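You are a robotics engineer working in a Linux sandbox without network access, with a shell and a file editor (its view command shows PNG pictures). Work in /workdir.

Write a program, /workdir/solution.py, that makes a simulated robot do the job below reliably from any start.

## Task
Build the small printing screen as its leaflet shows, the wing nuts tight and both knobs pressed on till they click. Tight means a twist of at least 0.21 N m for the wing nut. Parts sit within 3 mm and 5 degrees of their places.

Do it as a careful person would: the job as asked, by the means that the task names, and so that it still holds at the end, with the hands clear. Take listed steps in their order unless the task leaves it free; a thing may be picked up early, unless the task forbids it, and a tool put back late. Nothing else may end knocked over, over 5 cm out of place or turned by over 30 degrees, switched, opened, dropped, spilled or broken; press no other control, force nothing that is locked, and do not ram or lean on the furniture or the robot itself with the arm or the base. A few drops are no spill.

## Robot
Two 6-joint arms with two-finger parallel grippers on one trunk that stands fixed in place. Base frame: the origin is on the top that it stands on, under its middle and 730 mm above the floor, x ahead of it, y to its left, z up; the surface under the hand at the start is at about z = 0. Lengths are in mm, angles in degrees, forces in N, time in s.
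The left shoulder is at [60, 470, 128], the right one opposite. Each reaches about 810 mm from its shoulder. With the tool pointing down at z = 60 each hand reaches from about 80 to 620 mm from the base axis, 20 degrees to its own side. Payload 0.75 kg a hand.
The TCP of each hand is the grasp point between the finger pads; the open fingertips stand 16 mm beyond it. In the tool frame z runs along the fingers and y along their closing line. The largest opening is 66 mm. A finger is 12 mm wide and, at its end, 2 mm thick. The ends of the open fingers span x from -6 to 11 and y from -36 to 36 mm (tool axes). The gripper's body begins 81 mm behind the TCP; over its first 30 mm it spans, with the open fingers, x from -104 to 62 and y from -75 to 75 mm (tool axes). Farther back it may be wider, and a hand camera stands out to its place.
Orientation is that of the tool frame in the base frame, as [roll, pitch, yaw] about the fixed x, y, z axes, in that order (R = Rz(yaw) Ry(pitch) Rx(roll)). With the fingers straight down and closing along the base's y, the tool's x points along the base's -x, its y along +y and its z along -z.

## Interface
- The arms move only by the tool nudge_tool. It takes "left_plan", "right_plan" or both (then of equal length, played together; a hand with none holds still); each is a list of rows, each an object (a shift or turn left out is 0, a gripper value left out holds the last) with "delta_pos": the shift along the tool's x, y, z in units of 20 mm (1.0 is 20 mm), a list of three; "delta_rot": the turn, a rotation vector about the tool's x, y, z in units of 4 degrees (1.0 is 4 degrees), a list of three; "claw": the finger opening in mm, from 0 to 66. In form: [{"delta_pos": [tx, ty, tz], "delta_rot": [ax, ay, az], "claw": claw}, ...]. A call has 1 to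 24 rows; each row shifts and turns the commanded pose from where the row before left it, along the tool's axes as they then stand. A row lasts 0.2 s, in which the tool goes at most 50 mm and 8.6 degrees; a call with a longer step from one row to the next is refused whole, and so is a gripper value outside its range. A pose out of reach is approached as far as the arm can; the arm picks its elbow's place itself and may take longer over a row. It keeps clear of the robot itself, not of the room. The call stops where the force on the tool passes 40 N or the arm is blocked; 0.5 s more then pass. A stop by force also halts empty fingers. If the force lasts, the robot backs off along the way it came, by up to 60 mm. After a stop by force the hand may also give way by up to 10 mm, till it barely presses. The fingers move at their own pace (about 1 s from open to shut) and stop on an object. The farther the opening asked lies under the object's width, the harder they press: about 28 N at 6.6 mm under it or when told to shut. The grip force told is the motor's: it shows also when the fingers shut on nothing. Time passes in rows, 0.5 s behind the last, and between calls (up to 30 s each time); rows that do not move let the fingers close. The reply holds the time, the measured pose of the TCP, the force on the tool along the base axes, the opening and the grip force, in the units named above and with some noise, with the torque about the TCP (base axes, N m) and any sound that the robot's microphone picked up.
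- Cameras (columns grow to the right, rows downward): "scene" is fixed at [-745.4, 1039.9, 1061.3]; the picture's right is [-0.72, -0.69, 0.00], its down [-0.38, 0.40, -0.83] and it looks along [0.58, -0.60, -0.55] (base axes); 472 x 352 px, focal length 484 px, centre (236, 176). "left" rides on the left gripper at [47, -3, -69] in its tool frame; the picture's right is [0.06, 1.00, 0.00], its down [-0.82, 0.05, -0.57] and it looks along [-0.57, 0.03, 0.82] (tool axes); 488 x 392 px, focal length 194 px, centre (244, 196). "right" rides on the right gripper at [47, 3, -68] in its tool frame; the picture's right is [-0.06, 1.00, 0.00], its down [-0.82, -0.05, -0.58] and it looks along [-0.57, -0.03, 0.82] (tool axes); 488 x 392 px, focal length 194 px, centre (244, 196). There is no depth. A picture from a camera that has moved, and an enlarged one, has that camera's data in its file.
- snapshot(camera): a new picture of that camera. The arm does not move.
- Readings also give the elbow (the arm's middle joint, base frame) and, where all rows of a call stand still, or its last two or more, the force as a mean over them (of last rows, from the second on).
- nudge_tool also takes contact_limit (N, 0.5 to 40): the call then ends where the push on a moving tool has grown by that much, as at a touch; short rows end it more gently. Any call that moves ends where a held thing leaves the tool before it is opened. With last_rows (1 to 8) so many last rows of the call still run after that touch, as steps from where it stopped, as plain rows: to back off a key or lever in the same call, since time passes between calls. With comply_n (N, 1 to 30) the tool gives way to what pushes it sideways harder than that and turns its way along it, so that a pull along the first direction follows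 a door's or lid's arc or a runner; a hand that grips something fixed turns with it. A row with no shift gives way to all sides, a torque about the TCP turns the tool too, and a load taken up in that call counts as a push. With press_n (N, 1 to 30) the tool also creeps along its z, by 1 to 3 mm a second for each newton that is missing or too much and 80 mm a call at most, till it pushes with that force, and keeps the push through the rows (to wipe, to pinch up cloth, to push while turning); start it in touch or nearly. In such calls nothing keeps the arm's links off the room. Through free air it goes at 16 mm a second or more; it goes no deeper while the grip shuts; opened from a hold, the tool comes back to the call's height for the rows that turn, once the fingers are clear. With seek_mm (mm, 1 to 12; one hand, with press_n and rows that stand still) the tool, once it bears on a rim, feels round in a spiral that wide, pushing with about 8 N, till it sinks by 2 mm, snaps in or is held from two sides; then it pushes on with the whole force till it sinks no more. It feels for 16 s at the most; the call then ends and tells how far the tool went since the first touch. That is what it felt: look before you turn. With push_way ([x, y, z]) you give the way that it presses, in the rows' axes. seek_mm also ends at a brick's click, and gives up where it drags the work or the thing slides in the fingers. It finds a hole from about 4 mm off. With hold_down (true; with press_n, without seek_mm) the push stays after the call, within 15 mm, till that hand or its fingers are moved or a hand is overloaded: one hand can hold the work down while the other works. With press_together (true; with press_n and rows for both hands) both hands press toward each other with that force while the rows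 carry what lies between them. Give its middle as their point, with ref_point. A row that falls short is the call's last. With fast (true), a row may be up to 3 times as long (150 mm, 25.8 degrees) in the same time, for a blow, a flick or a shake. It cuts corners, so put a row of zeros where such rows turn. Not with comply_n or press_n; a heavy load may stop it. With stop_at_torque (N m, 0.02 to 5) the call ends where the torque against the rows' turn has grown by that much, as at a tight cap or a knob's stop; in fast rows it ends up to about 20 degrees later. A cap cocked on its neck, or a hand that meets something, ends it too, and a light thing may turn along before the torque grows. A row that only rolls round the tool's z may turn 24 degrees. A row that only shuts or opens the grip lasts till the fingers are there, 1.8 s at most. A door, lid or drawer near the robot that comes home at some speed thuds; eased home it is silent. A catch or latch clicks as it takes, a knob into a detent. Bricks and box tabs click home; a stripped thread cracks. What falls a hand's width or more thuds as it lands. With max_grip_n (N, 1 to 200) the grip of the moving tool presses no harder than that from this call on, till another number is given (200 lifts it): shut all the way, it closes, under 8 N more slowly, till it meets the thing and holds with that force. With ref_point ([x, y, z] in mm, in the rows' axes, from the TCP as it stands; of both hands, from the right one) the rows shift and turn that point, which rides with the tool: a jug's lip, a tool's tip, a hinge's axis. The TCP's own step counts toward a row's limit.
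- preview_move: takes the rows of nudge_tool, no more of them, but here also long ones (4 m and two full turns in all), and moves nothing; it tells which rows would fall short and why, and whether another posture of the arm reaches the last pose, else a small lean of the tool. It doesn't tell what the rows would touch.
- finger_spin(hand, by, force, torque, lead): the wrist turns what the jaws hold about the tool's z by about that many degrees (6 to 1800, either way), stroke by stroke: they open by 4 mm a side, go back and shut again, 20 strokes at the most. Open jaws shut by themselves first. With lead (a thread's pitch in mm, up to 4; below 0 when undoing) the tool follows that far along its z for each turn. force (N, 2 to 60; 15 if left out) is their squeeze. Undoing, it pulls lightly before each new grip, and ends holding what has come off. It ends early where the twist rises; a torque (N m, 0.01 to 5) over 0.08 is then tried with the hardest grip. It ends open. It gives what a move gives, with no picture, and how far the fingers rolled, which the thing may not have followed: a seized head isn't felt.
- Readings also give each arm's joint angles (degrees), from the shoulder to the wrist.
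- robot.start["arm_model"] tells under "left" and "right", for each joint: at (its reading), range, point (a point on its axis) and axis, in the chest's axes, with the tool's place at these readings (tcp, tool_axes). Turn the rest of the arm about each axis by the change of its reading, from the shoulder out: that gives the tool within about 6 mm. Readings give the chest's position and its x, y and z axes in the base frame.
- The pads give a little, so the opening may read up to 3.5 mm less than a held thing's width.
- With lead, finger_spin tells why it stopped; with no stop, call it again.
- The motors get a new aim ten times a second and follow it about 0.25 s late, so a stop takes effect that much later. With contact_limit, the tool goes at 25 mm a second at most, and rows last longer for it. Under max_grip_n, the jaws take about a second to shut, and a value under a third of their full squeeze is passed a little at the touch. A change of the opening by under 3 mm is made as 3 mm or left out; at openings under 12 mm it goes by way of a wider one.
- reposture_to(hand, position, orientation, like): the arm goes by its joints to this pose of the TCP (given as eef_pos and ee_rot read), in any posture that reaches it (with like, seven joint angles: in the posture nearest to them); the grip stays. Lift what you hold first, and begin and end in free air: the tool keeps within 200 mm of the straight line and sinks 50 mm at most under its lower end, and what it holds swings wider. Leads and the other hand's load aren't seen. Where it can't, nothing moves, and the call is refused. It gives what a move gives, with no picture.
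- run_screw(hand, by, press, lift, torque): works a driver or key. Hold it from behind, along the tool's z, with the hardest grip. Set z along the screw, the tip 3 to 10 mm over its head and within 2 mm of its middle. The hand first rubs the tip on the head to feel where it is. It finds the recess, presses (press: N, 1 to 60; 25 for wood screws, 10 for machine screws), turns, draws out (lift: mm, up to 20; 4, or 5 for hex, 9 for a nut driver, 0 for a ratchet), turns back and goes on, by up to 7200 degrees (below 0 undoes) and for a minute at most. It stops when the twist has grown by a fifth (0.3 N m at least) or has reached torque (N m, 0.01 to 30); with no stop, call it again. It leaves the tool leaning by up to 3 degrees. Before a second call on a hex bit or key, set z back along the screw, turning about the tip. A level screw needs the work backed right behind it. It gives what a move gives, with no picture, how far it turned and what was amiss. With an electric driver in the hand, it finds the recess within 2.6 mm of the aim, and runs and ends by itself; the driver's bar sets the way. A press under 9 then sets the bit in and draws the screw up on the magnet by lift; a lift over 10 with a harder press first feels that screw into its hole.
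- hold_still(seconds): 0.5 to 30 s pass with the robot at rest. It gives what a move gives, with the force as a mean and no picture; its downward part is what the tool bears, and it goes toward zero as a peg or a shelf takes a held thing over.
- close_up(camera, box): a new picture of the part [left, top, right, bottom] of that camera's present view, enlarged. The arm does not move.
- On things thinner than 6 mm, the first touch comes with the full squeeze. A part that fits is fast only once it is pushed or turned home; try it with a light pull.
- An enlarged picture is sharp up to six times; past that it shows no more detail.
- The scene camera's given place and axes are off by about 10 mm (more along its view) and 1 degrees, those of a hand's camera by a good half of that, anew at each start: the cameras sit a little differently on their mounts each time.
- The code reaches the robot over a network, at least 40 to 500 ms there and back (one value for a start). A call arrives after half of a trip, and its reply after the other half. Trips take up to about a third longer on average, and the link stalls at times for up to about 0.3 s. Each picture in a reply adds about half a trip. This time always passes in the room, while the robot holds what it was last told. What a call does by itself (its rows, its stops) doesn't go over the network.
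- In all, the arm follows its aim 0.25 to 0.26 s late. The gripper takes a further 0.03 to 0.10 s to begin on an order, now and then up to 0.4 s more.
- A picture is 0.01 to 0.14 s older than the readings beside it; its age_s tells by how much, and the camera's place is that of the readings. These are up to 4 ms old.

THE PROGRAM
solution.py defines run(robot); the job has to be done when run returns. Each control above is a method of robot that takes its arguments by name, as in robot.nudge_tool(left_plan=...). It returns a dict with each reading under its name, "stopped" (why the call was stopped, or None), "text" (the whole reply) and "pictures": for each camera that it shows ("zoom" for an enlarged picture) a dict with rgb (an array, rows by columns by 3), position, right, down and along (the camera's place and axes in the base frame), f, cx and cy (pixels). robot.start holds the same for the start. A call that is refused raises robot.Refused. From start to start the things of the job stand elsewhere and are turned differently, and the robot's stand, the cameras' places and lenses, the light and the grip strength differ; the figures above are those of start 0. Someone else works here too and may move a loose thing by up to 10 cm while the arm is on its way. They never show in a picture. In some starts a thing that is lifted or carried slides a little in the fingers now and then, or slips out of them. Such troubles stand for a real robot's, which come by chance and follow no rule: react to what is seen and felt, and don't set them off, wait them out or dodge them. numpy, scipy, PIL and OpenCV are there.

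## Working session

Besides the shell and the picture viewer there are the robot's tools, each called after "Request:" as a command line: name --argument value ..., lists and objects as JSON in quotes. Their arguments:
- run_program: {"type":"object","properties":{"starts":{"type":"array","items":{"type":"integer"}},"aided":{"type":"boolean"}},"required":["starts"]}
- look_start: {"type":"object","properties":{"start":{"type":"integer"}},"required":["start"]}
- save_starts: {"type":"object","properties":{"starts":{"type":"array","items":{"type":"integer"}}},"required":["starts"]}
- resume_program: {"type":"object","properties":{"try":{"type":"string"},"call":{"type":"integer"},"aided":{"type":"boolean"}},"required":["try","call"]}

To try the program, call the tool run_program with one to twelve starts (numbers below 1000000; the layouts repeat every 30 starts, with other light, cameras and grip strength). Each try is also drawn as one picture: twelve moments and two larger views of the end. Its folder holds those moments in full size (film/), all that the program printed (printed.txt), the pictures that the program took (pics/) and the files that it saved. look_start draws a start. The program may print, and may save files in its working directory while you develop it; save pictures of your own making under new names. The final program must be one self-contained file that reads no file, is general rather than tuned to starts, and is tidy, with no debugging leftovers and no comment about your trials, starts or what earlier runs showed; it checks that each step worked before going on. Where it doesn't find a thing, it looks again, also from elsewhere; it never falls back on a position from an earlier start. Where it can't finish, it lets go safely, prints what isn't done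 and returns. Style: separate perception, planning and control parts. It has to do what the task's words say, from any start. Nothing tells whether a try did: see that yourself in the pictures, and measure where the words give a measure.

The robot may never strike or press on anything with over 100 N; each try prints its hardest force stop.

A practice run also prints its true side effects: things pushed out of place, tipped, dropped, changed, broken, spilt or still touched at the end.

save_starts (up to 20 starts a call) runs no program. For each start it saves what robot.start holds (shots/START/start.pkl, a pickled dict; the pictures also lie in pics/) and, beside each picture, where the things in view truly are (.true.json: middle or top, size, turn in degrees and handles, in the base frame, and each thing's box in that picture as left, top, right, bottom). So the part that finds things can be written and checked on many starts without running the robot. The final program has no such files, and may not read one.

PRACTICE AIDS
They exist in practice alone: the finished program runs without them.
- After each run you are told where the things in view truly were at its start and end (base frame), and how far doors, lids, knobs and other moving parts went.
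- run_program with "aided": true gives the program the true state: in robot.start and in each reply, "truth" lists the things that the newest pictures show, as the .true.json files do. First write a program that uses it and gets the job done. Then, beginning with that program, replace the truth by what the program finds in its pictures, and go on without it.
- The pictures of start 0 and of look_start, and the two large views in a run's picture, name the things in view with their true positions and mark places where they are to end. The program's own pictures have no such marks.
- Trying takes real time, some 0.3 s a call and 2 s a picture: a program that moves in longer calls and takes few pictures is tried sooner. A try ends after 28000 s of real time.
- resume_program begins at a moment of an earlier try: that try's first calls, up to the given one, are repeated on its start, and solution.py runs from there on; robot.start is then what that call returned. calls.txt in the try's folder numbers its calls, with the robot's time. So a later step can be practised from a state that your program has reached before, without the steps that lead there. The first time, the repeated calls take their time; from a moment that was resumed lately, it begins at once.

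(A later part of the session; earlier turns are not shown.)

```bash
cd /workdir && cat src/g_plan.py
```

```text
# ======================================================================================
# Planning: which arm brings which part where
# ======================================================================================

SPOTS = np.array(list(itertools.product(range(170, 540, 20), range(-470, 480, 20))), float)
DETOUR_COST, AWKWARD_COST = 12, 14
STATIONS = list(itertools.product(range(290, 380, 10), range(-80, 81, 20), range(0, 360, 10)))


def other(side):
    return "left" if side == "right" else "right"


def remoteness(p):
    """A rough cost for a place that neither arm reaches easily with an upright hand."""
    return min(2 * max(inward_turn(side, [bearing(side, p)]) - 67, 0) + 0.3 * max(radius_of(side, p) - 565, 0) for side in SHOULDER)


def turns_of(kind):
    """The turns about the upright axis that leave a part as good as it was."""
    return [pose(rot_z(yaw)) for yaw in range(0, 360, 180 if kind in BARS else 30)]


def with_up(up):
    """An orientation in which this direction of a part points upward."""
    axis = np.cross(up, UP)
    return rot_of(np.degrees(np.arccos(np.clip(up[2], -1, 1))) * (unit(axis) if norm(axis) > 1e-6 else np.eye(3)[0]))


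def settled_poses(part, turn_over):
    """(cost, pose when let go, pose at rest) for setting a part down as it lay, or a quarter turn nearer upright."""
    kind, now = part.kind, part.pose[2, :3]
    if kind is NUT:
        now = unit(now * (0, 1, 1))
    if part.upright or not turn_over:
        T = kind.resting(with_up(UP if part.upright else now))
        return [(0.0, T, T)]
    poses = []
    for target in [UP] if now[2] > -0.3 else [np.array([0.0, way, 0.0]) for way in (1, -1)]:
        toward = unit(np.cross(target, now))
        for tilt in (kind.topple if target is UP else 35) * np.array([0, 0.35, 0.7, 0.87, 1]) if abs(now[2] + 0.5) > 0.2 else [0]:
            poses.append((0.7 * tilt, kind.resting(with_up(rot_of(tilt * toward) @ target)), kind.resting(with_up(target))))
    return poses


class Transfer:
    """One arm takes a part with a grip and lets it go at a goal: a seat, or a spot where it comes to rest."""

    def __init__(self, side, part, grip, cost, goal, seat=None, at_rest=None):
        self.side, self.part, self.grip, self.cost = side, part, grip, cost
        self.goal, self.seat, self.at_rest = goal, seat, at_rest


def cheapest(options):
    return min((option for option in options if option), key=lambda option: option.cost, default=None)


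class Planner:
    def __init__(self, scene, room):
        self.scene, self.room = scene, room
        self.failed_poses, self.failed_seats, self.used_spots, self.spin_cache = [], [], [], {}

    def effort(self, side, tool, opening, blocks, rise=CARRY_HEIGHT):
        """The cost of bringing the open fingers down to a pose."""
        cost = strain(self.room, side, tool, rise, opening)
        return cost if cost == np.inf else cost + crowding(self.room, tool, opening, blocks)

    def usable_grips(self, side, part, rough=False):
        """The square or the rough grips that this arm can take, with their costs, the cheapest first."""
        scene, usable = self.scene, []
        floor = min(scene.floor_under(part.middle, [part]), part.kind.model.lowest(part.pose) + 4)
        blocks = [block for block in scene.blocks([part]) + part.blocks()[1:] if block[3] > floor + 1]
        for grip in rough_grips(part, floor) if rough else grips_of(part, floor, scene.rest):
            tool = grip.tool_for(part.pose)
            failures = sum(norm(pose_error(tool, failed)) < reach for failed, reach in self.failed_poses)
            usable.append((grip.cost + 15 * failures + self.effort(side, tool, grip.opening, blocks), grip))
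        return sorted((pair for pair in usable if pair[0] < np.inf), key=lambda pair: pair[0])

    def can_spin(self, side, p):
        """Whether this arm can turn its upright hand all round over a point."""
        key = (side, round(p[0] / 4), round(p[1] / 4))
        if key not in self.spin_cache:
            self.spin_cache[key] = all(
                self.room.reachable(side, tool_pose((4 * key[1], 4 * key[2], z), bearing(side, p) + turn), 4)
                for z in (43, 90) for turn in (0, -75, 75, -150, 150))
        return self.spin_cache[key]

    def seat_effort(self, side, kind, grip, goal, blocks):
        tool = grip.tool_for(goal)
        if grip.only_to_shift or kind is NUT and not self.can_spin(side, goal[:3, 3]):
            return np.inf
        q = solve_joints(side, tool)
        room_to_turn = 0.2 * abs(q[5] + 125) if kind is NUT and q is not None else 0
        poor_view = max(167 - tilt_of(tool), 0) if kind in BARS else 0
        return self.effort(side, shift(z=4) @ tool, grip.opening, blocks, 42 if kind is NUT else CARRY_HEIGHT) + room_to_turn + poor_view

    def to_seat(self, side, part, grips):
        """The cheapest way for this arm to bring a part straight to an open seat, or None."""
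        scene, kind, best = self.scene, part.kind, None
        blocks = [block for block in scene.blocks([part]) if block[3] > kind.seats[0][2, 3] + 1]
        for (grip_cost, grip), seat, turn in itertools.product(grips, scene.open_seats(kind), turns_of(kind)):
            if best and grip_cost >= best.cost:
                break
            goal = scene.seat_pose(kind, seat) @ turn
            cost = grip_cost + self.seat_effort(side, kind, grip, goal, blocks) + 12 * self.failed_seats.count((side, kind, seat))
            if cost < (best.cost if best else np.inf):
                best = Transfer(side, part, grip, cost, goal, seat)
        return best

    def mounting_grips(self, side, kind, panel, seats):
        """The grips of an upright part with which this arm can reach one of these seats, the cheapest first."""
        grips, known = [], {}
        for grip in grips_of(Part(kind, np.eye(4)), 0.0):
            key = round(grip.held[0, 2], 2)
            if kind not in (WASHER, KNOB) or key not in known:
                known[key] = min((self.seat_effort(side, kind, grip, panel @ kind.seats[seat] @ turn, [])
                                  for seat in seats for turn in turns_of(kind)), default=np.inf)
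            grips.append((grip.cost + known[key], grip))
        return sorted((pair for pair in grips if pair[0] < np.inf), key=lambda pair: pair[0])

    def free_places(self, part, spots, reserved):
        """For each spot with room for the part: its place on the floor there, and the yaws that fit."""
        scene = self.scene
        taken = np.zeros(GRID.shape[:2], bool) if reserved is None else reserved.copy()
        for foot, half_x, half_y, _ in scene.blocks([part]):
            taken |= cells_under(foot, half_x, half_y)
        space = np.minimum(scene.elbow_room, distances(taken))
        on_panel = cells_under(*panel_block(scene.panel)[:3])
        inside, outside = distances(~on_panel), distances(on_panel)
        half = part.kind.size[0] / 2 - 12 if part.kind in BARS else 0.0
        for spot in spots:
            floor = PANEL_TOP * on_panel[cells_of(spot)]
            yaws = []
            for yaw in range(0, 360, 15 if part.kind in BARS else 30):
                axis = spot + np.linspace(-half, half, 13)[:, None] * rot_z(yaw)[:2, 0]
                level = inside[cells_of(axis[4:9])].min() > 20 if floor else outside[cells_of(axis)].min() > 24
                if level and space[cells_of(axis)].min() > (24 if part.kind in BARS else 36):
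                    yaws.append(yaw)
            if yaws:
                yield spot, floor, yaws

    def to_spot(self, side, part, grips, spots, turn_over=False, onward=None, reserved=None, enough=6):
        """The cheapest way to set a part down at one of the first few spots that will do, or None.

        `onward` tells the cost of going on from a pose at rest.
        """
        blocks, poses = self.scene.blocks([part]), settled_poses(part, turn_over)
        grips, best = distinct(grips, part), None
        for spot, floor, yaws in itertools.islice(self.free_places(part, spots, reserved), 80 if grips else 0):
            before = best
            repeats = sum(norm(spot - used) < 25 for used in self.used_spots)
            for yaw, (pose_cost, let_go, at_rest) in itertools.product(yaws, poses):
                place, pose_cost = flat_pose(*spot, yaw, floor), pose_cost + 3 * max(repeats - 1, 0) ** 2
                for grip_cost, grip in grips:
                    limit = (best.cost if best else np.inf) - pose_cost - grip_cost
                    if limit <= 0:
                        break
                    cost = self.effort(side, grip.tool_for(place @ let_go), grip.opening, blocks)
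                    if cost < limit:
                        cost += onward(place @ at_rest) if onward else 0
                        if cost < limit:
                            best = Transfer(side, part, grip, pose_cost + grip_cost + cost, place @ let_go, None, place @ at_rest)
                        break
            enough -= bool(before or best)
            if enough <= 0:
                break
        return best

    def handy_spots(self, side, part, near=0.15):
        """Spots well within this arm's reach, the easiest and nearest first."""
        cost = np.linalg.norm(SPOTS - sweet_spot(side)[:2], axis=1) + near * np.linalg.norm(SPOTS - part.middle[:2], axis=1)
        return SPOTS[np.argsort(cost)]

    def shared_spots(self, giver):
        """Spots that both arms may reach, the easiest first; the one who takes over needs the straighter hand."""
        radii = [np.linalg.norm(SPOTS - SHOULDER[side][:2], axis=1) for side in (giver, other(giver))]
        cost = np.maximum(radii[0] - 20, radii[1]) + 2 * np.maximum(250 - SPOTS[:, 0], 0)
        return SPOTS[np.argsort(cost)][np.sort(cost) < 680]

    def onward_to_seat(self, side, part):
        """A function that tells what it costs this arm to mount a part like this one from a pose."""
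        scene, kind = self.scene, part.kind
        seats = scene.open_seats(kind)
        grips, blocks = self.mounting_grips(side, kind, scene.panel, seats), scene.blocks([part])
        failures = min(self.failed_seats.count((side, kind, seat)) for seat in seats)

        def onward(T):
            costs = (cost + self.effort(side, grip.tool_for(T), grip.opening, blocks) for cost, grip in grips)
            return 12 * failures + min(itertools.islice((cost for cost in costs if cost < np.inf), 4), default=np.inf)
        return onward if grips else None

    def turning_over(self, side, part, grips):
        """The way to stand a part up, else to lay it where it can be stood up."""
        def onward(T):
            laid = Part(part.kind, T)
            self.scene.parts.remove(part)
            way = self.to_spot(side, laid, self.usable_grips(side, laid), [laid.middle[:2]], True)
            self.scene.parts.append(part)
            return 60 + way.cost if way else np.inf
        spots = self.handy_spots(side, part)
        return (self.to_spot(side, part, grips, spots, True)
                or self.to_spot(side, part, grips, spots, False, onward, enough=1))

    def next_transfer(self, kind):
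        """The next move that brings a loose part of this kind nearer to an open seat, or None.

        Small parts are all stood up first. A part is also set down on its way where another grip or arm does much better.
        """
        options = [(side, part, self.usable_grips(side, part))
                   for part in self.scene.loose(kind) if part.seen_closely for side in SHOULDER]
        options = sorted((option for option in options if option[2]), key=lambda option: option[2][0][0])
        upright = [option for option in options if option[1].upright]
        turnings = filter(None, (self.turning_over(*option) for option in options if not option[1].upright))
        turning = next(turnings, None) if kind in SMALL_PARTS else None
        if turning:
            return turning
        best = cheapest(self.to_seat(*option) for option in upright)
        worth = (best.cost if best else np.inf) - DETOUR_COST * (1 + len(self.used_spots))
        for same_arm, (side, part, grips) in itertools.product((True, False), upright):
            onward = self.onward_to_seat(side if same_arm else other(side), part) if grips[0][0] + 4 < worth else None
            spots = self.handy_spots(side, part) if same_arm else self.shared_spots(side)
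            detour = onward and self.to_spot(side, part, grips, spots, False, onward)
            if detour and detour.cost < worth:
                return detour
        best = best or next(turnings, None)
        for side, part, grips in upright:
            if not best and (grips[0][0] > 25 or grips[0][1].only_to_shift):
                best = self.to_spot(side, part, grips, self.handy_spots(side, part))
        for part in self.scene.loose(kind):
            if not best and all(part is not option[1] for option in upright):
                best = self.fetching(part)
        return best

    def fetching(self, part, reserved=None):
        """The way to bring a small part to a handy spot in a rough grip, or None."""
        if part.kind in BARS or not part.seen_closely:
            return None
        return cheapest(self.to_spot(side, part, self.usable_grips(side, part, True), self.handy_spots(side, part),
                                     reserved=reserved) for side in SHOULDER)

    def clearing(self, part, reserved):
        """The way to put a part down outside the reserved cells, or None."""
        ways = []
        for side in SHOULDER:
            grips, spots = self.usable_grips(side, part), self.handy_spots(side, part)
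            ways.append(self.to_spot(side, part, grips, spots, True, reserved=reserved)
                        or self.to_spot(side, part, grips, spots, reserved=reserved))
        return cheapest(ways) or self.fetching(part, reserved)

    def in_the_way(self, kind):
        """The loose parts that lie on the open seats of this kind."""
        blocks = [Part(kind, self.scene.seat_pose(kind, seat)).blocks()[0] for seat in self.scene.open_seats(kind)]
        return [part for part in self.scene.loose() if gap_to_blocks(part.outline(), blocks) < -1]

    def mounting(self, part):
        """The way to bring this part straight to a seat, or None."""
        if not (part.seen_closely and part.upright):
            return None
        return cheapest(self.to_seat(side, part, self.usable_grips(side, part)) for side in SHOULDER)

    def steadying_pose(self, side, panel, stud_place, blocks=()):
        """Where this arm's shut fingers can press on the frame, well clear of a hand that turns on that stud."""
        points = [(x, y) for x in (-75, -25, 25, 75) for y in (86, -86)] + [(x, y) for x in (116, -116) for y in (43, -43)]
        options = []
        for p, turn, lean in itertools.product(apply(panel, flat(points, FRAME_TOP)), (0, 35, -35), (12, 28)):
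            tool = pinch(p, bearing(side, p) + turn, lean, FRAME_TOP)
            body = apply(tool, np.vstack([Room.HAND, (0, 0, -HAND)]))
            apart = np.linalg.norm(body[:, :2] - stud_place[:2], axis=1).min()
            own_side = (body[-1, 1] - stud_place[1]) * np.sign(SHOULDER[side][1])
            if apart > 155 and own_side > 130 and norm(p[:2] - stud_place[:2]) > 150:
                cost = self.effort(side, shift(z=8) @ tool, 0, blocks) + 0.2 * max(230 - apart, 0) + 0.2 * lean
                options.append((cost, tool))
        cost, tool = min(options, key=lambda option: option[0], default=(np.inf, None))
        return tool if cost < np.inf else None

    def pressing_pose(self, knob):
        """The arm and the pose that can best press a knob down with the shut fingertips."""
        top, options = apply(knob.pose, (0, 0, KNOB.size[2])), []
        for side, turn, lean in itertools.product(SHOULDER, (0, 45, -45), (0, 12, -12, 25)):
            tool = pinch(top, bearing(side, top) + turn, lean, top[2])
            options.append((strain(self.room, side, tool) + abs(lean), side, tool))
        return min(options, key=lambda option: option[0])[1:]

    def turning_arm(self, panel, seat, spare=0.0):
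        """The arm that can turn a nut on this seat while the other one holds the frame, or None."""
        p = (panel @ NUT.seats[seat])[:3, 3]
        for side in sorted(SHOULDER, key=lambda side: radius_of(side, p)):
            if all(self.can_spin(side, p[:2] + spare * step) for step in rectangle(0.7, 0.7)):
                if spare or self.steadying_pose(other(side), panel, p) is not None:
                    return side
        return None

    def workable(self, panel, kinds):
        """Whether all that is left to do for these kinds can be done with the panel at this pose."""
        scene = self.scene
        if NUT in kinds and not all(self.turning_arm(panel, seat) for seat in scene.unfinished_seats(NUT)):
            return False
        return all(any(self.mounting_grips(side, kind, panel, [seat]) for side in SHOULDER)
                   for kind in kinds for seat in scene.open_seats(kind))

    def panel_shift(self, shunned=()):
        """The way to pull the panel by a bar to a workable place: the pull, the parts in the way, the cells swept.

        The place is chosen well away from the shunned parts.
        """
        scene, options = self.scene, []
        outlines = [(part, part.outline()) for part in scene.loose()]
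        edge = flat([(x, y) for x in np.linspace(-130, 130, 9) for y in np.linspace(-100, 100, 7)], 0)
        for x, y, yaw in STATIONS:
            goal = flat_pose(x, y, yaw)
            turn = abs(wrap(yaw - yaw_of(scene.panel)))
            if turn <= 90 and all(self.turning_arm(goal, seat, 14) for seat in scene.unfinished_seats(NUT)):
                way = [blend(scene.panel, goal, t) for t in np.linspace(0.1, 1, 10)]
                if min(scene.elbow_room[cells_of(apply(T, edge))].min() for T in way[2:]) > 6:
                    blocks = [panel_block(T) for T in way]
                    hit = [part for part, outline in outlines if gap_to_blocks(outline, blocks) < 5
                           or part.kind is NUT and gap_to_blocks(outline, blocks[-1:]) < 18]
                    cost = 60 * len(hit) + 0.2 * norm(goal[:2, 3] - scene.panel[:2, 3]) + 0.3 * turn + 0.2 * abs(y)
                    cost += sum(remoteness((goal @ kind.seats[seat])[:3, 3]) for kind in (*BARS, KNOB) for seat in scene.open_seats(kind))
                    cost += sum(5 * max(40 - gap_to_blocks(part.outline(), blocks[-1:]), 0) for part in shunned)
                    options.append((cost, way, hit))
        handles = [(cost, side, bar, grip) for side in SHOULDER for bar in scene.mounted() if bar.kind in BARS
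                   for cost, grip in self.usable_grips(side, bar) if not grip.only_to_shift]
        handles.sort(key=lambda handle: handle[0])
        for _, way, hit in sorted(options, key=lambda option: option[0])[:80]:
            moves = [T @ inverse(scene.panel) for T in way]
            pulls = (Transfer(side, bar, grip, cost, way[-1]) for cost, side, bar, grip in handles
                     if all(strain(self.room, side, move @ grip.tool_for(bar.pose)) < np.inf for move in moves[::-3]))
            pull = next(pulls, None)
            if pull and all(self.workable(shift(x, y) @ way[-1], LEAFLET_ORDER) for x, y in rectangle(5, 5)):
                swept = np.any([cells_under(T, 130, 100) for T in [scene.panel] + way], axis=0)
                return pull, hit, swept
        return None


class PinSearch:
    """Chooses where to aim a part at its pins, from a cloud of guesses at how far off they were measured.

    An offset is ahead, aside and, for a bar, how much farther aside its front end is.
    """

    def __init__(self, kind):
        spread = (1.2, 0.6, 0.5) if kind in BARS else (0.8, 0.7, 0.0)
        self.guesses = np.random.default_rng(1).standard_t(4, (3000, 3)) * spread
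        self.guesses[0] = 0
        self.weights = np.ones(len(self.guesses))
        self.ends, self.play = ((1, -1), 1.7) if kind in BARS else ((0,), 1.05 if kind is NUT else 1.5)

    def chances(self, offset):
        """For each guess and each pin, the chance that it finds its hole."""
        miss = self.guesses - offset
        distance = np.hypot(miss[:, :1], miss[:, 1:2] + miss[:, 2:] * self.ends)
        return 0.9 / (1 + np.exp(np.minimum((distance - self.play) / 0.25, 30)))

    def best_offset(self):
        return max(self.guesses[:400], key=lambda offset: self.weights @ self.chances(offset).prod(1))

    def learn(self, offset, went_in):
        """Takes in a failed try; `went_in` tells for each pin whether it surely found its hole."""
        chances = self.chances(offset)
        self.weights *= (1 - chances.prod(1)) * np.where(went_in, chances + 0.1, 1).prod(1)


def distinct(grips, part):
    """The best few grips; of those that differ only by the turn about a round part, the cheapest."""
    if part.kind in (WASHER, KNOB) and part.upright:
        grips = list({round(grip.held[0, 2], 1): (cost, grip) for cost, grip in grips[::-1]}.values())
    return sorted(grips, key=lambda pair: pair[0])[:24]
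```

```bash
cd /workdir && cat src/h_arm.py
```

```text
# ======================================================================================
# Control: one arm
# ======================================================================================


COMPLIANCE = np.array([0.126, 0.126, 0.115, 0.7, 0.43, 1.0])
RUN_UP = np.array([0.3, 0.6, 0.6, 0.6, 0.6, 0.6])


class Blocked(Exception):
    """A move could not be planned, or was stopped on its way."""


class OutOfReach(Blocked):
    """A move was not begun, as the arm would not get there."""


def read_pose(reply, side):
    R = Rotation.from_euler("xyz", reply[side + "_ee_rot"], degrees=True).as_matrix()
    return pose(R, reply[side + "_eef_pos"])


class Arm:
    """Moves a hand to true poses, making up for the joints' offsets and their friction."""

    def __init__(self, robot, side, room):
        self.robot, self.side, self.room = robot, side, room
        self.take(robot.start)
        self.calibration = Calibration(side, self.read, camera_pose(robot.start["pictures"][side]))
        self.command = self.read
        self.aim, self.lag, self.in_step = self.q, np.zeros(6), False
        self.sounds, self.pair = "", [self]
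        first = robot.start["pictures"][side]
        self.lens = (first["f"], np.array([first["cx"], first["cy"]]), np.array(first["rgb"].shape[1::-1], float))

    def take(self, reply):
        side = self.side
        self.reply = {key: value for key, value in reply.items() if key != "pictures"}
        self.read = read_pose(reply, side)
        self.gap, self.squeeze = reply[side + "_finger_gap"], reply[side + "_finger_force"]
        rough = np.array(reply[side + "_joint angles"])[[0, 1, 3, 4, 5, 6]] * JOINT_SIGN[side]
        weight = 1 / np.array([0.08, 0.08, 0.08, 0.04, 0.04, 0.04])
        J = jacobian(side, rough) * weight[:, None]
        miss = weight * pose_error(self.read, forward(side, rough))
        self.q = rough + np.linalg.solve(J.T @ J + np.eye(6) / 0.04 ** 2, J.T @ miss)

    @property
    def tool(self):
        return self.calibration.tool(self.q)

    def slack(self, q):
        """Middle and half width of the range of commands within which a joint stays at q."""
        load = gravity_load(self.side, q)
        middle = np.array([0, -0.2, 0, 0, 0, 0]) - load * COMPLIANCE + self.lag
        return middle, np.array([0.17, 0.23 + 0.081 * abs(load[1]), 0.42, 0.16, 0.22, 0.17])

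    def joints(self, tool):
        """The joint readings for a true pose; a joint may stay beyond its range, but not go farther."""
        q = self.calibration.joints(tool)
        if (q is None or np.any(q < np.minimum(JOINT_LOW, self.q) - 3) or np.any(q > np.maximum(JOINT_HIGH, self.q) + 3)
                or not OUTWARD_STOP - 1.5 < inward_turn(self.side, q) < INWARD_STOP + 1.5):
            raise OutOfReach("a pose is out of reach")
        return q

    def rows_to(self, aims):
        """Rows for a list of joint commands, kept within the shoulder's stops and split where a step is too long."""
        rows, command, last = [], self.command, self.aim
        for aim in aims:
            aim = np.r_[np.clip(inward_turn(self.side, aim), OUTWARD_STOP, INWARD_STOP) * JOINT_SIGN[self.side][0], aim[1:]]
            for parts in itertools.count(1):
                poses = [command] + [forward(self.side, q) for q in np.linspace(last, aim, parts + 1)[1:]]
                steps = [inverse(a) @ b for a, b in zip(poses, poses[1:])]
                turns = [vector_of(step[:3, :3]) for step in steps]
                if max(norm(step[:3, 3]) for step in steps) < 48 and max(map(norm, turns)) < 8.3:
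                    break
                if parts > 60:
                    raise Blocked("the command is too far from the joints")
            rows += [({"delta_pos": (step[:3, 3] / 20).tolist(), "delta_rot": (turn / 4).tolist()}, end, q)
                     for step, turn, end, q in zip(steps, turns, poses[1:], np.linspace(last, aim, parts + 1)[1:])]
            command, last = poses[-1], aim
        return rows

    def play(self, rows, **options):
        """Plays rows; tells why they were stopped, if they were. A stop cancels the commands of both arms."""
        try:
            reply = self.robot.nudge_tool(**{self.side + "_plan": rows}, **options)
        except self.robot.Refused as refusal:
            raise Blocked(f"a move was refused ({refusal})") from refusal
        self.sounds += str(reply.get("heard", ""))
        stopped = reply["stopped"] or ("out of reach" in reply["text"] and "the hand fell short of a pose")
        for arm in self.pair:
            arm.take(reply)
            if stopped:
                arm.aim = arm.q + arm.slack(arm.q)[0]
                arm.command, arm.in_step = forward(arm.side, arm.aim), False
        return stopped

    def send(self, aims, rest=0, claw=None, check=False, **options):
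        """Plays joint commands; raises Blocked where the robot stops them."""
        rows = self.rows_to(aims)
        rows += [({}, *(rows[-1][1:] if rows else (self.command, self.aim)))] * rest
        if claw is not None:
            rows[0] = (dict(rows[0][0], claw=float(claw)), *rows[0][1:])
        for k in range(0, len(rows), 24):
            batch = rows[k:k + 24]
            plan = [row for row, _, _ in batch]
            if check and "would fall short" in self.robot.preview_move(**{self.side + "_plan": plan})["text"]:
                raise OutOfReach("a move would fall short")
            stopped = self.play(plan, **options)
            if stopped:
                raise Blocked(stopped)
            self.command, self.aim = batch[-1][1:]

    def follow(self, path, rest=0, claw=None):
        """Goes through joint readings; each command leads its joint by the friction."""
        aims, last, lead = [], self.q, np.zeros(6)
        for q in path:
            middle, half = self.slack(q)
            lead = np.where(np.abs(q - last) > 0.02, np.sign(q - last), lead)
            last = np.where(np.abs(q - last) > 0.02, q, last)
            aims.append(q + middle + 0.85 * lead * half)
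        self.send(aims, rest, claw, check=norm(path[-1] - self.q) > 8)

    def sync(self):
        """Makes the robot's command known, in free air: where it is, or after a stop a little higher."""
        swung = [forward(self.side, np.clip(self.q - (0, a, -b, 0, 0, 0), JOINT_LOW, JOINT_HIGH))
                 for a, b in ((2, 0), (6, 4), (12, 8))]
        for goal in [self.command] if self.in_step else [shift(z=15) @ self.read] + swung:
            turn = Rotation.from_matrix(goal[:3, :3]).as_euler("xyz", degrees=True)
            if within_limits(solve_joints(self.side, goal), -3):
                try:
                    self.take(self.robot.reposture_to(hand=self.side, position=goal[:3, 3].tolist(), orientation=turn.tolist(),
                                                      like=list(self.reply[self.side + "_joint angles"])))
                except self.robot.Refused:
                    continue
                self.command, self.aim, self.lag, self.in_step = goal, solve_joints(self.side, goal), np.zeros(6), True
                return

    def line(self, goal, step=10.0, rest=0, claw=None):
        """A straight move that slows down toward its end."""
        start = self.tool
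        miss = pose_error(goal, start)
        count = int(np.ceil(max(norm(miss[:3]) / step, norm(miss[3:]) / 5, 1)))
        self.follow([self.joints(blend(start, goal, t)) for t in eased(count)], rest, claw)

    def swing(self, goal, step=40.0, rest=0, claw=None, load=TIP):
        """A move round the shoulder, for long ways at a safe height."""
        path = self.room.route(self.side, self.q, self.joints(goal), load, step)
        if path is None:
            raise Blocked("no clear way to a pose")
        self.follow(path, rest, claw)

    def above(self, tool, rise):
        """The pose this much higher: straight above, or swung up by the shoulder where that is out of reach."""
        straight = shift(z=rise) @ tool
        if within_limits(self.calibration.joints(straight), 1):
            return straight
        return self.swung_up(tool, rise)

    def swung_up(self, tool, rise):
        q = self.joints(tool)
        q[1] += rise / jacobian(self.side, q)[2, 1]
        return self.calibration.tool(q)

    def settle(self, goal, across, points=((0, 0, 0),), tries=14):
        """Runs up to a pose from above, learning the joints' lag, till these points of the tool are in line."""
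        q, held_up = self.joints(goal), 0
        sinking = np.linalg.solve(jacobian(self.side, q), (0, 0, -6, 0, 0, 0))
        way, run_up = np.where(sinking < -0.15, -1, 1), np.clip(np.abs(sinking), RUN_UP, 1.3)
        for attempt in range(tries + 1):
            low = goal[2, 3] - self.tool[2, 3]
            miss = apply(goal, points) - apply(self.swung_up(self.tool, low), points)
            worst = max(np.linalg.norm(miss * (1, 1, 0.5), axis=1).max() / across, abs(low) / 2.5)
            if worst < 1 + attempt / 12 or attempt == tries:
                break
            held_up = (held_up + 1) * (attempt > 0 and low < -3.5)
            if held_up > 1:
                raise Blocked("the hand rests on something")
            middle, half = self.slack(q)
            self.send([q + middle + way * (half - (2 * half + run_up) * t) for t in (1, 1, 0.5, 0)], rest=1)
            self.lag = np.clip(self.lag + (q - self.q) * max(0.8 / (attempt + 1) ** 0.8, 0.25), -0.9, 0.9)
        note('settled', attempt, worst, self.lag)

    def come_down(self, goal, across, clear=0.0, beyond=0.0):
        """Lowers the tool to a goal or a little beyond; from the height `clear` on it keeps to a straight line."""
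        if clear > 7:
            self.settle(self.above(goal, clear), 1.8, tries=3)
            self.line(self.swung_up(goal, 4))
        self.settle(self.swung_up(goal, 4), across, tries=6)
        self.dip(self.tool[2, 3] - goal[2, 3] + beyond)

    def dip(self, depth, force=0.0):
        """Lowers the tool by the shoulder alone, which keeps it on its line, and presses with this force."""
        goal = self.q.copy()
        goal[1] += depth / -jacobian(self.side, self.q)[2, 1]
        middle, half = self.slack(goal)
        self.send([goal + middle + (0, half[1], 0, 0, 0, 0) + self.give(goal, force)], rest=1)

    def give(self, q, force):
        """How far the commands must lead the joints for the tool to press down with this force."""
        return -COMPLIANCE * np.degrees(jacobian(self.side, q)[2]) * force / 1000

    def roll(self, angle, step=23.0, **options):
        """Turns the tool about its own axis; tells whether it was stopped on the way."""
        count = int(np.ceil(abs(angle) / step))
        stopped = self.play([{"delta_rot": [0, 0, angle / count / 4]}] * count, **options)
        if not stopped:
            self.aim = self.aim + (0, 0, 0, 0, 0, angle)
            self.command = self.command @ pose(rot_z(angle))
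        return stopped

    def relax(self):
        """Takes the push off all joints."""
        self.send([self.q + self.slack(self.q)[0]])

        self.play([{"claw": float(opening)}, {}])
        return self.gap

    @property
    def push(self):
        """The force (N) with which the tool presses down."""
        return self.reply[self.side + "_contact_force"][2]

    @property
    def torque(self):
        """The torque (N m) about the upright axis that resists a clockwise turn."""
        return self.reply[self.side + "_moment"][2]

    def picture_of(self, data, blockers=()):
        q = self.calibration.joints_of_picture(data)
        tool = self.calibration.tool(q)
        picture = Picture(data, tool @ self.calibration.mount(), finger_blockers(tool, self.gap) + list(blockers))
        picture.side, picture.q, picture.tool = self.side, q, tool
        return picture

    def look(self):
        return self.picture_of(self.robot.snapshot(camera=self.side)["pictures"][self.side])

    def enlarged(self, points, camera):
        """The data of a close-up that holds these points, as seen from this camera pose."""
        focus, centre, size = self.lens
        Y = apply(inverse(camera), points)
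        uv = np.clip(focus * Y[:, :2] / np.maximum(Y[:, 2:], 1) + centre, 0, size)
        half = size / 2 * np.clip(((uv.max(0) - uv.min(0) + 6) / size).max(), 1 / 6, 1)
        middle = np.clip((uv.max(0) + uv.min(0)) / 2, half, size - half)
        box = np.r_[middle - half, middle + half].tolist()
        return self.robot.close_up(camera=self.side, box=box)["pictures"]["zoom"]

    def look_closely(self, points):
        return self.picture_of(self.enlarged(points, self.tool @ self.calibration.mount()))
```

```bash
cd /workdir && sed -n 1,330p src/i_skills.py
```

```text
# ======================================================================================
# Control: looking at, taking, carrying and placing parts
# ======================================================================================

NUT_GRIP_HEIGHT = 18.5
TWIST_WANTED = 0.38
STEADYING_FORCE = 10.0
MOST_DIPS = 14


class Missed(Exception):
    """A step did not turn out as planned; the parts must be looked for again."""


class Moved(Missed):
    """A part is there, but lies in a way that calls for another grip."""


def around(T, kind, margin=9.0):
    """Points round a part, to frame a close-up."""
    return apply(T, kind.middle + (kind.corners - kind.middle) * (1 + 2 * margin / kind.size))


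def pin_tips(kind, goal):
    return apply(goal, pin_places(kind) + (0, 0, kind.drop + 10 * (kind is SHORT_BAR)))


def round_point(p, half):
    """Points round a place, to frame a close-up."""
    return p + half * np.array(list(itertools.product((-1, 1), repeat=3)))


def level_x(tool):
    """The level direction from the fingers toward the camera's side."""
    return unit(tool[:3, 0] * (1, 1, 0))


class Hand:
    """The skills of one arm."""

    def __init__(self, arm, scene):
        self.arm, self.scene, self.side, self.room = arm, scene, arm.side, arm.room
        self.part, self.held, self.width, self.origin = None, None, 0.0, None
        self.parked = False

    # ---- moving ----

    def load(self):
        tips = fingertips(round(self.arm.gap))
        return tips if self.part is None else np.vstack([tips, apply(self.held, self.part.kind.corners)])

    def raised(self, tool, height=CARRY_HEIGHT):
        """The pose over this one at which fingers and load are at least this high, and a bar somewhat higher."""
        height += 14 * bool(self.part and self.part.kind in BARS)
        return self.arm.above(tool, max(0, height - apply(tool, self.load())[:, 2].min()))

    def rise(self, height=CARRY_HEIGHT):
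        """Goes straight up or, where the arm can't, up and toward the middle of its reach."""
        arm = self.arm
        if not arm.in_step:
            arm.sync()
        goal = self.raised(arm.tool, height)
        if goal[2, 3] < arm.tool[2, 3] + 4:
            return
        away = unit((sweet_spot(self.side) - goal[:3, 3]) * (1, 1, 0))
        for aside in (0, 10, 25, 60):
            try:
                return arm.line(shift(*aside * away) @ goal)
            except OutOfReach:
                continue
        raise Blocked("the hand can't rise")

    def travel(self, goal, claw=None):
        """Goes up, over everything, and down to the goal."""
        arm, self.parked = self.arm, False
        miss = pose_error(goal, arm.tool)
        if norm(miss[:2]) > 15 or norm(miss[3:]) > 8 or not arm.in_step:
            self.rise()
            arm.swing(self.raised(goal), 30.0, claw=claw, load=self.load())
            arm.sync()
        if norm(pose_error(goal, arm.tool)) > 2.5 or claw is not None and abs(arm.gap - claw) > 2:
            arm.line(goal, claw=claw)

    def park(self):
        if not self.parked:
            self.rise(115)
            self.arm.swing(from_shoulder(self.side, 14, 320, 230), load=self.load())
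            self.parked = True

    # ---- looking ----

    def check_pose(self, part, least):
        """Fits a part's pose anew from where the hand is; tells whether it was there."""
        kind = part.kind
        picture = self.arm.look() if kind in BARS else self.arm.look_closely(around(part.pose, kind, 11))
        fit = refit(picture, kind, part.pose, self.scene.before(part))
        keep('check', picture, (kind.model, fit.pose))
        note('check', kind.name, fit.quality, fit.count, pose_error(fit.pose, part.pose))
        if fit.quality > least:
            part.pose = fit.pose
        return fit.quality > least

    def inspect(self, part, view, least):
        """Finds out what a roughly known small part is and how it lies; tells whether one fitted at least this well."""
        p, scene = part.middle, self.scene
        self.travel(view, 66)
        picture = self.arm.look_closely(p + WASHER.corners * (2.8, 2.8, 8) - (0, 0, 10))
        missing = [kind for kind in SMALL_PARTS if scene.open_seats(kind)]
        found = small_part_at(picture, p, scene.floors_near(p), missing, part.kind, scene.blockers([part], -1.0), least)
        keep('inspect', picture, *([(found.kind.model, found.pose)] if found else []))
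        note('inspect', self.side, part.kind.name, p, *([found.kind.name, found.middle - p, tilt_of(found.pose)] if found else []))
        if found:
            part.kind, part.pose, part.seen_closely = found.kind, found.pose, True
        return bool(found)

    def measure_hold(self, pictures):
        """Fits where the part sits between the fingers."""
        fit = fit_in_fingers([picture.relative_to(picture.tool) for picture in pictures], self.part.kind, self.held)
        keep('hold', pictures[-1].relative_to(pictures[-1].tool), (self.part.kind.model, fit.pose))
        note('hold', fit.quality, fit.count, pose_error(fit.pose, self.held))
        found = fit.quality > (0.56 if self.part.kind in BARS else 0.35)
        self.held = fit.pose if found else self.held
        return found

    def frame_of_hold(self):
        """Points that frame the held part for a close-up; of a bar, the end beyond the fingers."""
        kind, now = self.part.kind, self.arm.tool @ self.held
        far_end = min(apply(now, pin_places(kind)), key=lambda p: p @ level_x(self.arm.tool))
        return round_point(far_end + 12 * UP, 18) if kind in BARS else around(now, kind, 7)

    def look_at_hold(self):
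        self.check_hold()
        wide = [self.arm.look()] if self.part.kind in BARS else []
        return self.measure_hold(wide + [self.arm.look_closely(self.frame_of_hold())])

    def things_before_panel(self, modelled):
        held = [(self.part.kind.model, self.arm.tool @ self.held, 0.7)] if self.part else []
        return held + self.scene.blockers([self.part] + modelled)

    def measure_panel(self, pictures):
        """Fits the panel's pose as this arm sees it from here."""
        scene = self.scene
        model, modelled = scene.assembly()
        blockers, start = self.things_before_panel(modelled), levelled(scene.panel, 0)
        search = (6, 4, 3, 2, 1.2, 0.7, 0.4)
        fit = fit_model(pictures, model, start, (0.5, 0.5, 3, 5, 5, 2), search, None, blockers)
        if fit.quality < 0.75:
            starts = [shift(x, y) @ start for x, y in rectangle(7, 7)]
            starts += [turned_about(self.arm.tool[:3, 3], rot_z(turn)) @ start for turn in (-3, 3, -7, 7)]
            again = best_fit(pictures, model, starts, (0.5, 0.5, 4, 8, 8, 2), search, blockers)
            fit = again if again.quality > fit.quality + 0.05 + 0.03 * max(abs(again.pose[2, 3]) - 3, 0) else fit
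        if fit.quality < 0.45:
            fit = find_panel(pictures[0], start, model) or fit
        keep('panel', pictures[0], (model, fit.pose))
        note('panel', fit.quality, fit.count, pose_error(fit.pose, start))
        if fit.quality < 0.45:
            raise Missed("the panel is not where it was")
        scene.move_panel(fit.pose)

    # ---- taking and letting go ----

    def grasp(self, part, grip):
        """Shuts the fingers on a part, after a last look at it from just above."""
        arm, kind, before = self.arm, part.kind, part.pose
        self.travel(arm.above(grip.tool_for(before), 45), grip.opening)
        if not self.check_pose(part, 0.68 if kind in BARS else 0.5):
            part.seen_closely = kind in BARS
            raise Missed(f"a {kind.name} is not where it was")
        turned = norm(pose_error(part.pose, before)[3:]) > 20 and kind not in (WASHER, KNOB)
        if turned or norm(part.middle - apply(before, kind.middle)) > 25:
            raise Moved(f"a {kind.name} has been moved")
        tool = shift(*(part.middle - apply(before, kind.middle))) @ grip.tool_for(before)
        if kind in BARS or kind is NUT:
            tool = turned_about(part.middle, rot_z(pose_error(part.pose, before)[5])) @ tool
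        clear = part.blocks()[0][3] + 4 - apply(tool, fingertips(grip.opening))[:, 2].min()
        arm.come_down(tool, 1.8 if kind in BARS else 1.2, clear, 1.5 * grip.touch)
        if grip.touch and kind is NUT:
            arm.dip(0.5, 6)
        elif grip.touch:
            arm.relax()
        note('at grip', pose_error(tool, arm.tool))
        arm.set_grip(0)
        note('gripped', arm.gap, arm.squeeze, pose_error(tool, arm.tool))
        if not grip.holds(arm.gap):
            raise Missed(f"the fingers did not close on a {kind.name}")
        self.part, self.width, self.origin = part, arm.gap, part.pose
        self.held = squared(kind, inverse(arm.tool) @ part.pose)

    def take(self, part, grip):
        """Lifts a part; a bar may sag in the fingers and is then lifted higher."""
        self.grasp(part, grip)
        self.rise()
        self.width = self.arm.gap if abs(self.arm.gap - self.width) < 5 else self.width
        self.check_hold()
        if part.kind in BARS:
            self.look_at_hold()
            self.rise()

    def check_hold(self):
        if abs(self.arm.gap - self.width) > 3.5 or self.arm.squeeze < 5:
            self.part = None
            raise Missed("a part slipped out of the fingers")

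    def release(self, spare=13):
        self.part.pose = self.arm.tool @ self.held
        self.part = None
        self.arm.set_grip(min(self.width + spare, 66))

    def put(self, goal, look=True):
        """Sets the held part down so that it has this pose when it is let go."""
        arm, kind, planned = self.arm, self.part.kind, goal @ inverse(self.held)
        floor = self.scene.floor_under(apply(goal, kind.middle), [self.part])
        self.travel(arm.above(planned, 30))
        if look:
            self.look_at_hold()
        for share in (1, 0.66, 0.33, 0):
            tool = blend(planned, goal @ inverse(self.held), share)
            lowest = min(kind.model.lowest(tool @ self.held), apply(tool, fingertips(round(arm.gap)))[:, 2].min())
            tool = shift(z=floor - lowest) @ tool
            if self.room.reachable(self.side, tool, 1):
                break
        arm.come_down(tool, 3.0, beyond=1.5)
        note('put', share, pose_error(tool, arm.tool), 'tilt', tilt_of(arm.tool @ self.held))
        arm.relax()
        tipping = kind in BARS and abs(tool[2, 1]) > 0.45
        self.release(8 if tipping else 13)
        if tipping:
            self.back_out()
        self.rise()

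    def let_go(self):
        """Puts a held part back where it was taken from, opens the fingers and rises."""
        if self.part:
            try:
                self.check_hold()
                self.put(self.origin)
            except (Missed, Blocked):
                self.part = None
        if not self.parked:
            self.arm.set_grip(np.clip(self.arm.gap + 12, 20, 66))
            self.rise(115)

    def back_out(self):
        """Draws a banked hand level away from a bar: the upper finger tips it over, the lower one slides out."""
        arm = self.arm
        away = -unit(arm.tool[:3, 1] * (1, 1, 0)) * np.sign(arm.tool[2, 1])
        for distance in (38, 28, 18):
            goal = shift(*distance * away + 2 * UP) @ arm.tool
            if self.room.reachable(self.side, goal, 1):
                return arm.line(goal, 6)

    def pull_panel(self, bar, grip, goal):
        """Slides the panel to a goal by one of its bars."""
        arm, scene = self.arm, self.scene
        self.grasp(bar, grip)
        self.part, start = None, levelled(scene.panel, 0)
        handle = inverse(start) @ shift(z=2) @ arm.tool
        miss = pose_error(goal, start)
        count = int(max(norm(miss[:2]) / 8, abs(miss[5]) / 2)) + 1
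        arm.follow([arm.joints(blend(start, goal, t) @ handle) for t in np.r_[0, eased(count)]], rest=1)
        arm.dip(2)
        scene.move_panel(levelled(arm.tool @ inverse(handle), 0))
        arm.set_grip(grip.opening)
        self.rise(100)
        self.measure_panel([arm.look()])

    # ---- mounting ----

    def view_of_pins(self, goal):
        """A pose near a goal from which the camera looks as steeply as it can past the held part at the nearest pin."""
        kind, seated = self.part.kind, goal @ inverse(self.held)
        over, ahead = shift(z=kind.drop + (22 if kind in BARS else 16)) @ seated, level_x(seated)
        camera = over @ self.arm.calibration.mount()
        to_tip = max(pin_tips(kind, goal), key=lambda tip: tip @ ahead) - camera[:3, 3]
        slant = max(np.degrees(np.arctan2(-camera[:3, 2] @ ahead, -camera[2, 2])) - 35, -12 * (kind in BARS))
        along = to_tip @ ahead - to_tip[2] * np.tan(np.radians(slant))
        if kind in BARS:
            inward = unit((self.scene.panel - goal)[:3, 3] * (1, 1, 0))
            offsets = [share * along * ahead + aside * inward for share in (1, 0.7, 0) for aside in (30, -30)]
        else:
            offsets = [min(share * along, -17) * ahead for share in (1, 0.7, 0)]
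        views = (shift(*offset) @ over for offset in offsets)
        return next((view for view in views if self.room.reachable(self.side, view, 1)), self.arm.above(seated, kind.drop + 22))

    def aim(self, seat):
        """Measures the held part and its pins from one place; `seat` is its goal in the panel's frame.

        Returns that goal as this arm sees it.
        """
        kind, arm, scene = self.part.kind, self.arm, self.scene
        self.travel(self.view_of_pins(scene.panel @ seat))
        self.check_hold()
        pictures = [arm.look()]
        self.measure_panel(pictures)
        goal = scene.panel @ seat
        subjects = [round_point(tip, 9) for tip in pin_tips(kind, goal) if pictures[0].inside(pictures[0].project(tip), 8)]
        pictures += [arm.look_closely(points) for points in subjects + [self.frame_of_hold()]]
        if not self.measure_hold([pictures[0], pictures[-1]]):
            raise Missed(f"the {kind.name} in the fingers can't be made out")
        carriers = scene.mounted(SHORT_BAR) if kind is KNOB else []
        hiding = [(kind.model, arm.tool @ self.held, 0.7)] + scene.blockers([self.part] + carriers, 0.0)
        spread = (0.1, 0.1, 0.4 if kind in BARS else 0.01, 1.2, 1.2, 1.0 if kind in BARS else 0.05)
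        starts = [goal] + [shift(x, y) @ goal for x, y in rectangle(1.3, 1.3)]
        fit = best_fit(pictures[1:-1], kind.pins, starts, spread, (2, 1.3, 0.8, 0.5, 0.3), hiding)
        keep('pins', pictures[1], (kind.pins, fit.pose))
        keep('pinsb', pictures[-2], (kind.pins, fit.pose))
        note('pins', len(pictures) - 2, fit.quality, fit.count, pose_error(fit.pose, goal))
        return fit.pose if fit.quality > 0.45 else goal

    def heights_over(self, goal):
        """How far the held part is above its goal, at each pin."""
        places = pin_places(self.part.kind)
        return (apply(self.arm.tool @ self.held, places) - apply(goal, places))[:, 2]

    def set_on_pins(self, goal):
        """Lines the held part up just above the pins and dips it onto them."""
        arm, kind = self.arm, self.part.kind
        entry = shift(z=kind.drop) @ goal @ inverse(self.held)
        pins = apply(self.held, pin_places(kind))
        arm.line(arm.swung_up(entry, 20 if kind in BARS else 14))
        arm.settle(arm.swung_up(entry, 6 if kind in (NUT, KNOB) else 5), 0.7 if kind in BARS else 0.45, pins)
        arm.dip(self.heights_over(goal).mean() - kind.drop + (1 if kind is NUT else 5.5), 5 * (kind is KNOB))

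    def depths_on_pins(self, goal):
        """How far the held part has sunk below each pin's tip; a bar that has barely begun to is pressed on."""
        kind = self.part.kind
        self.look_at_hold()
        depths = kind.drop - self.heights_over(goal)
        note('on pins', -depths, tilt_of(self.arm.tool @ self.held))
        if kind in BARS and 1.2 < depths.max() < 5 and depths.min() < 3.5:
```

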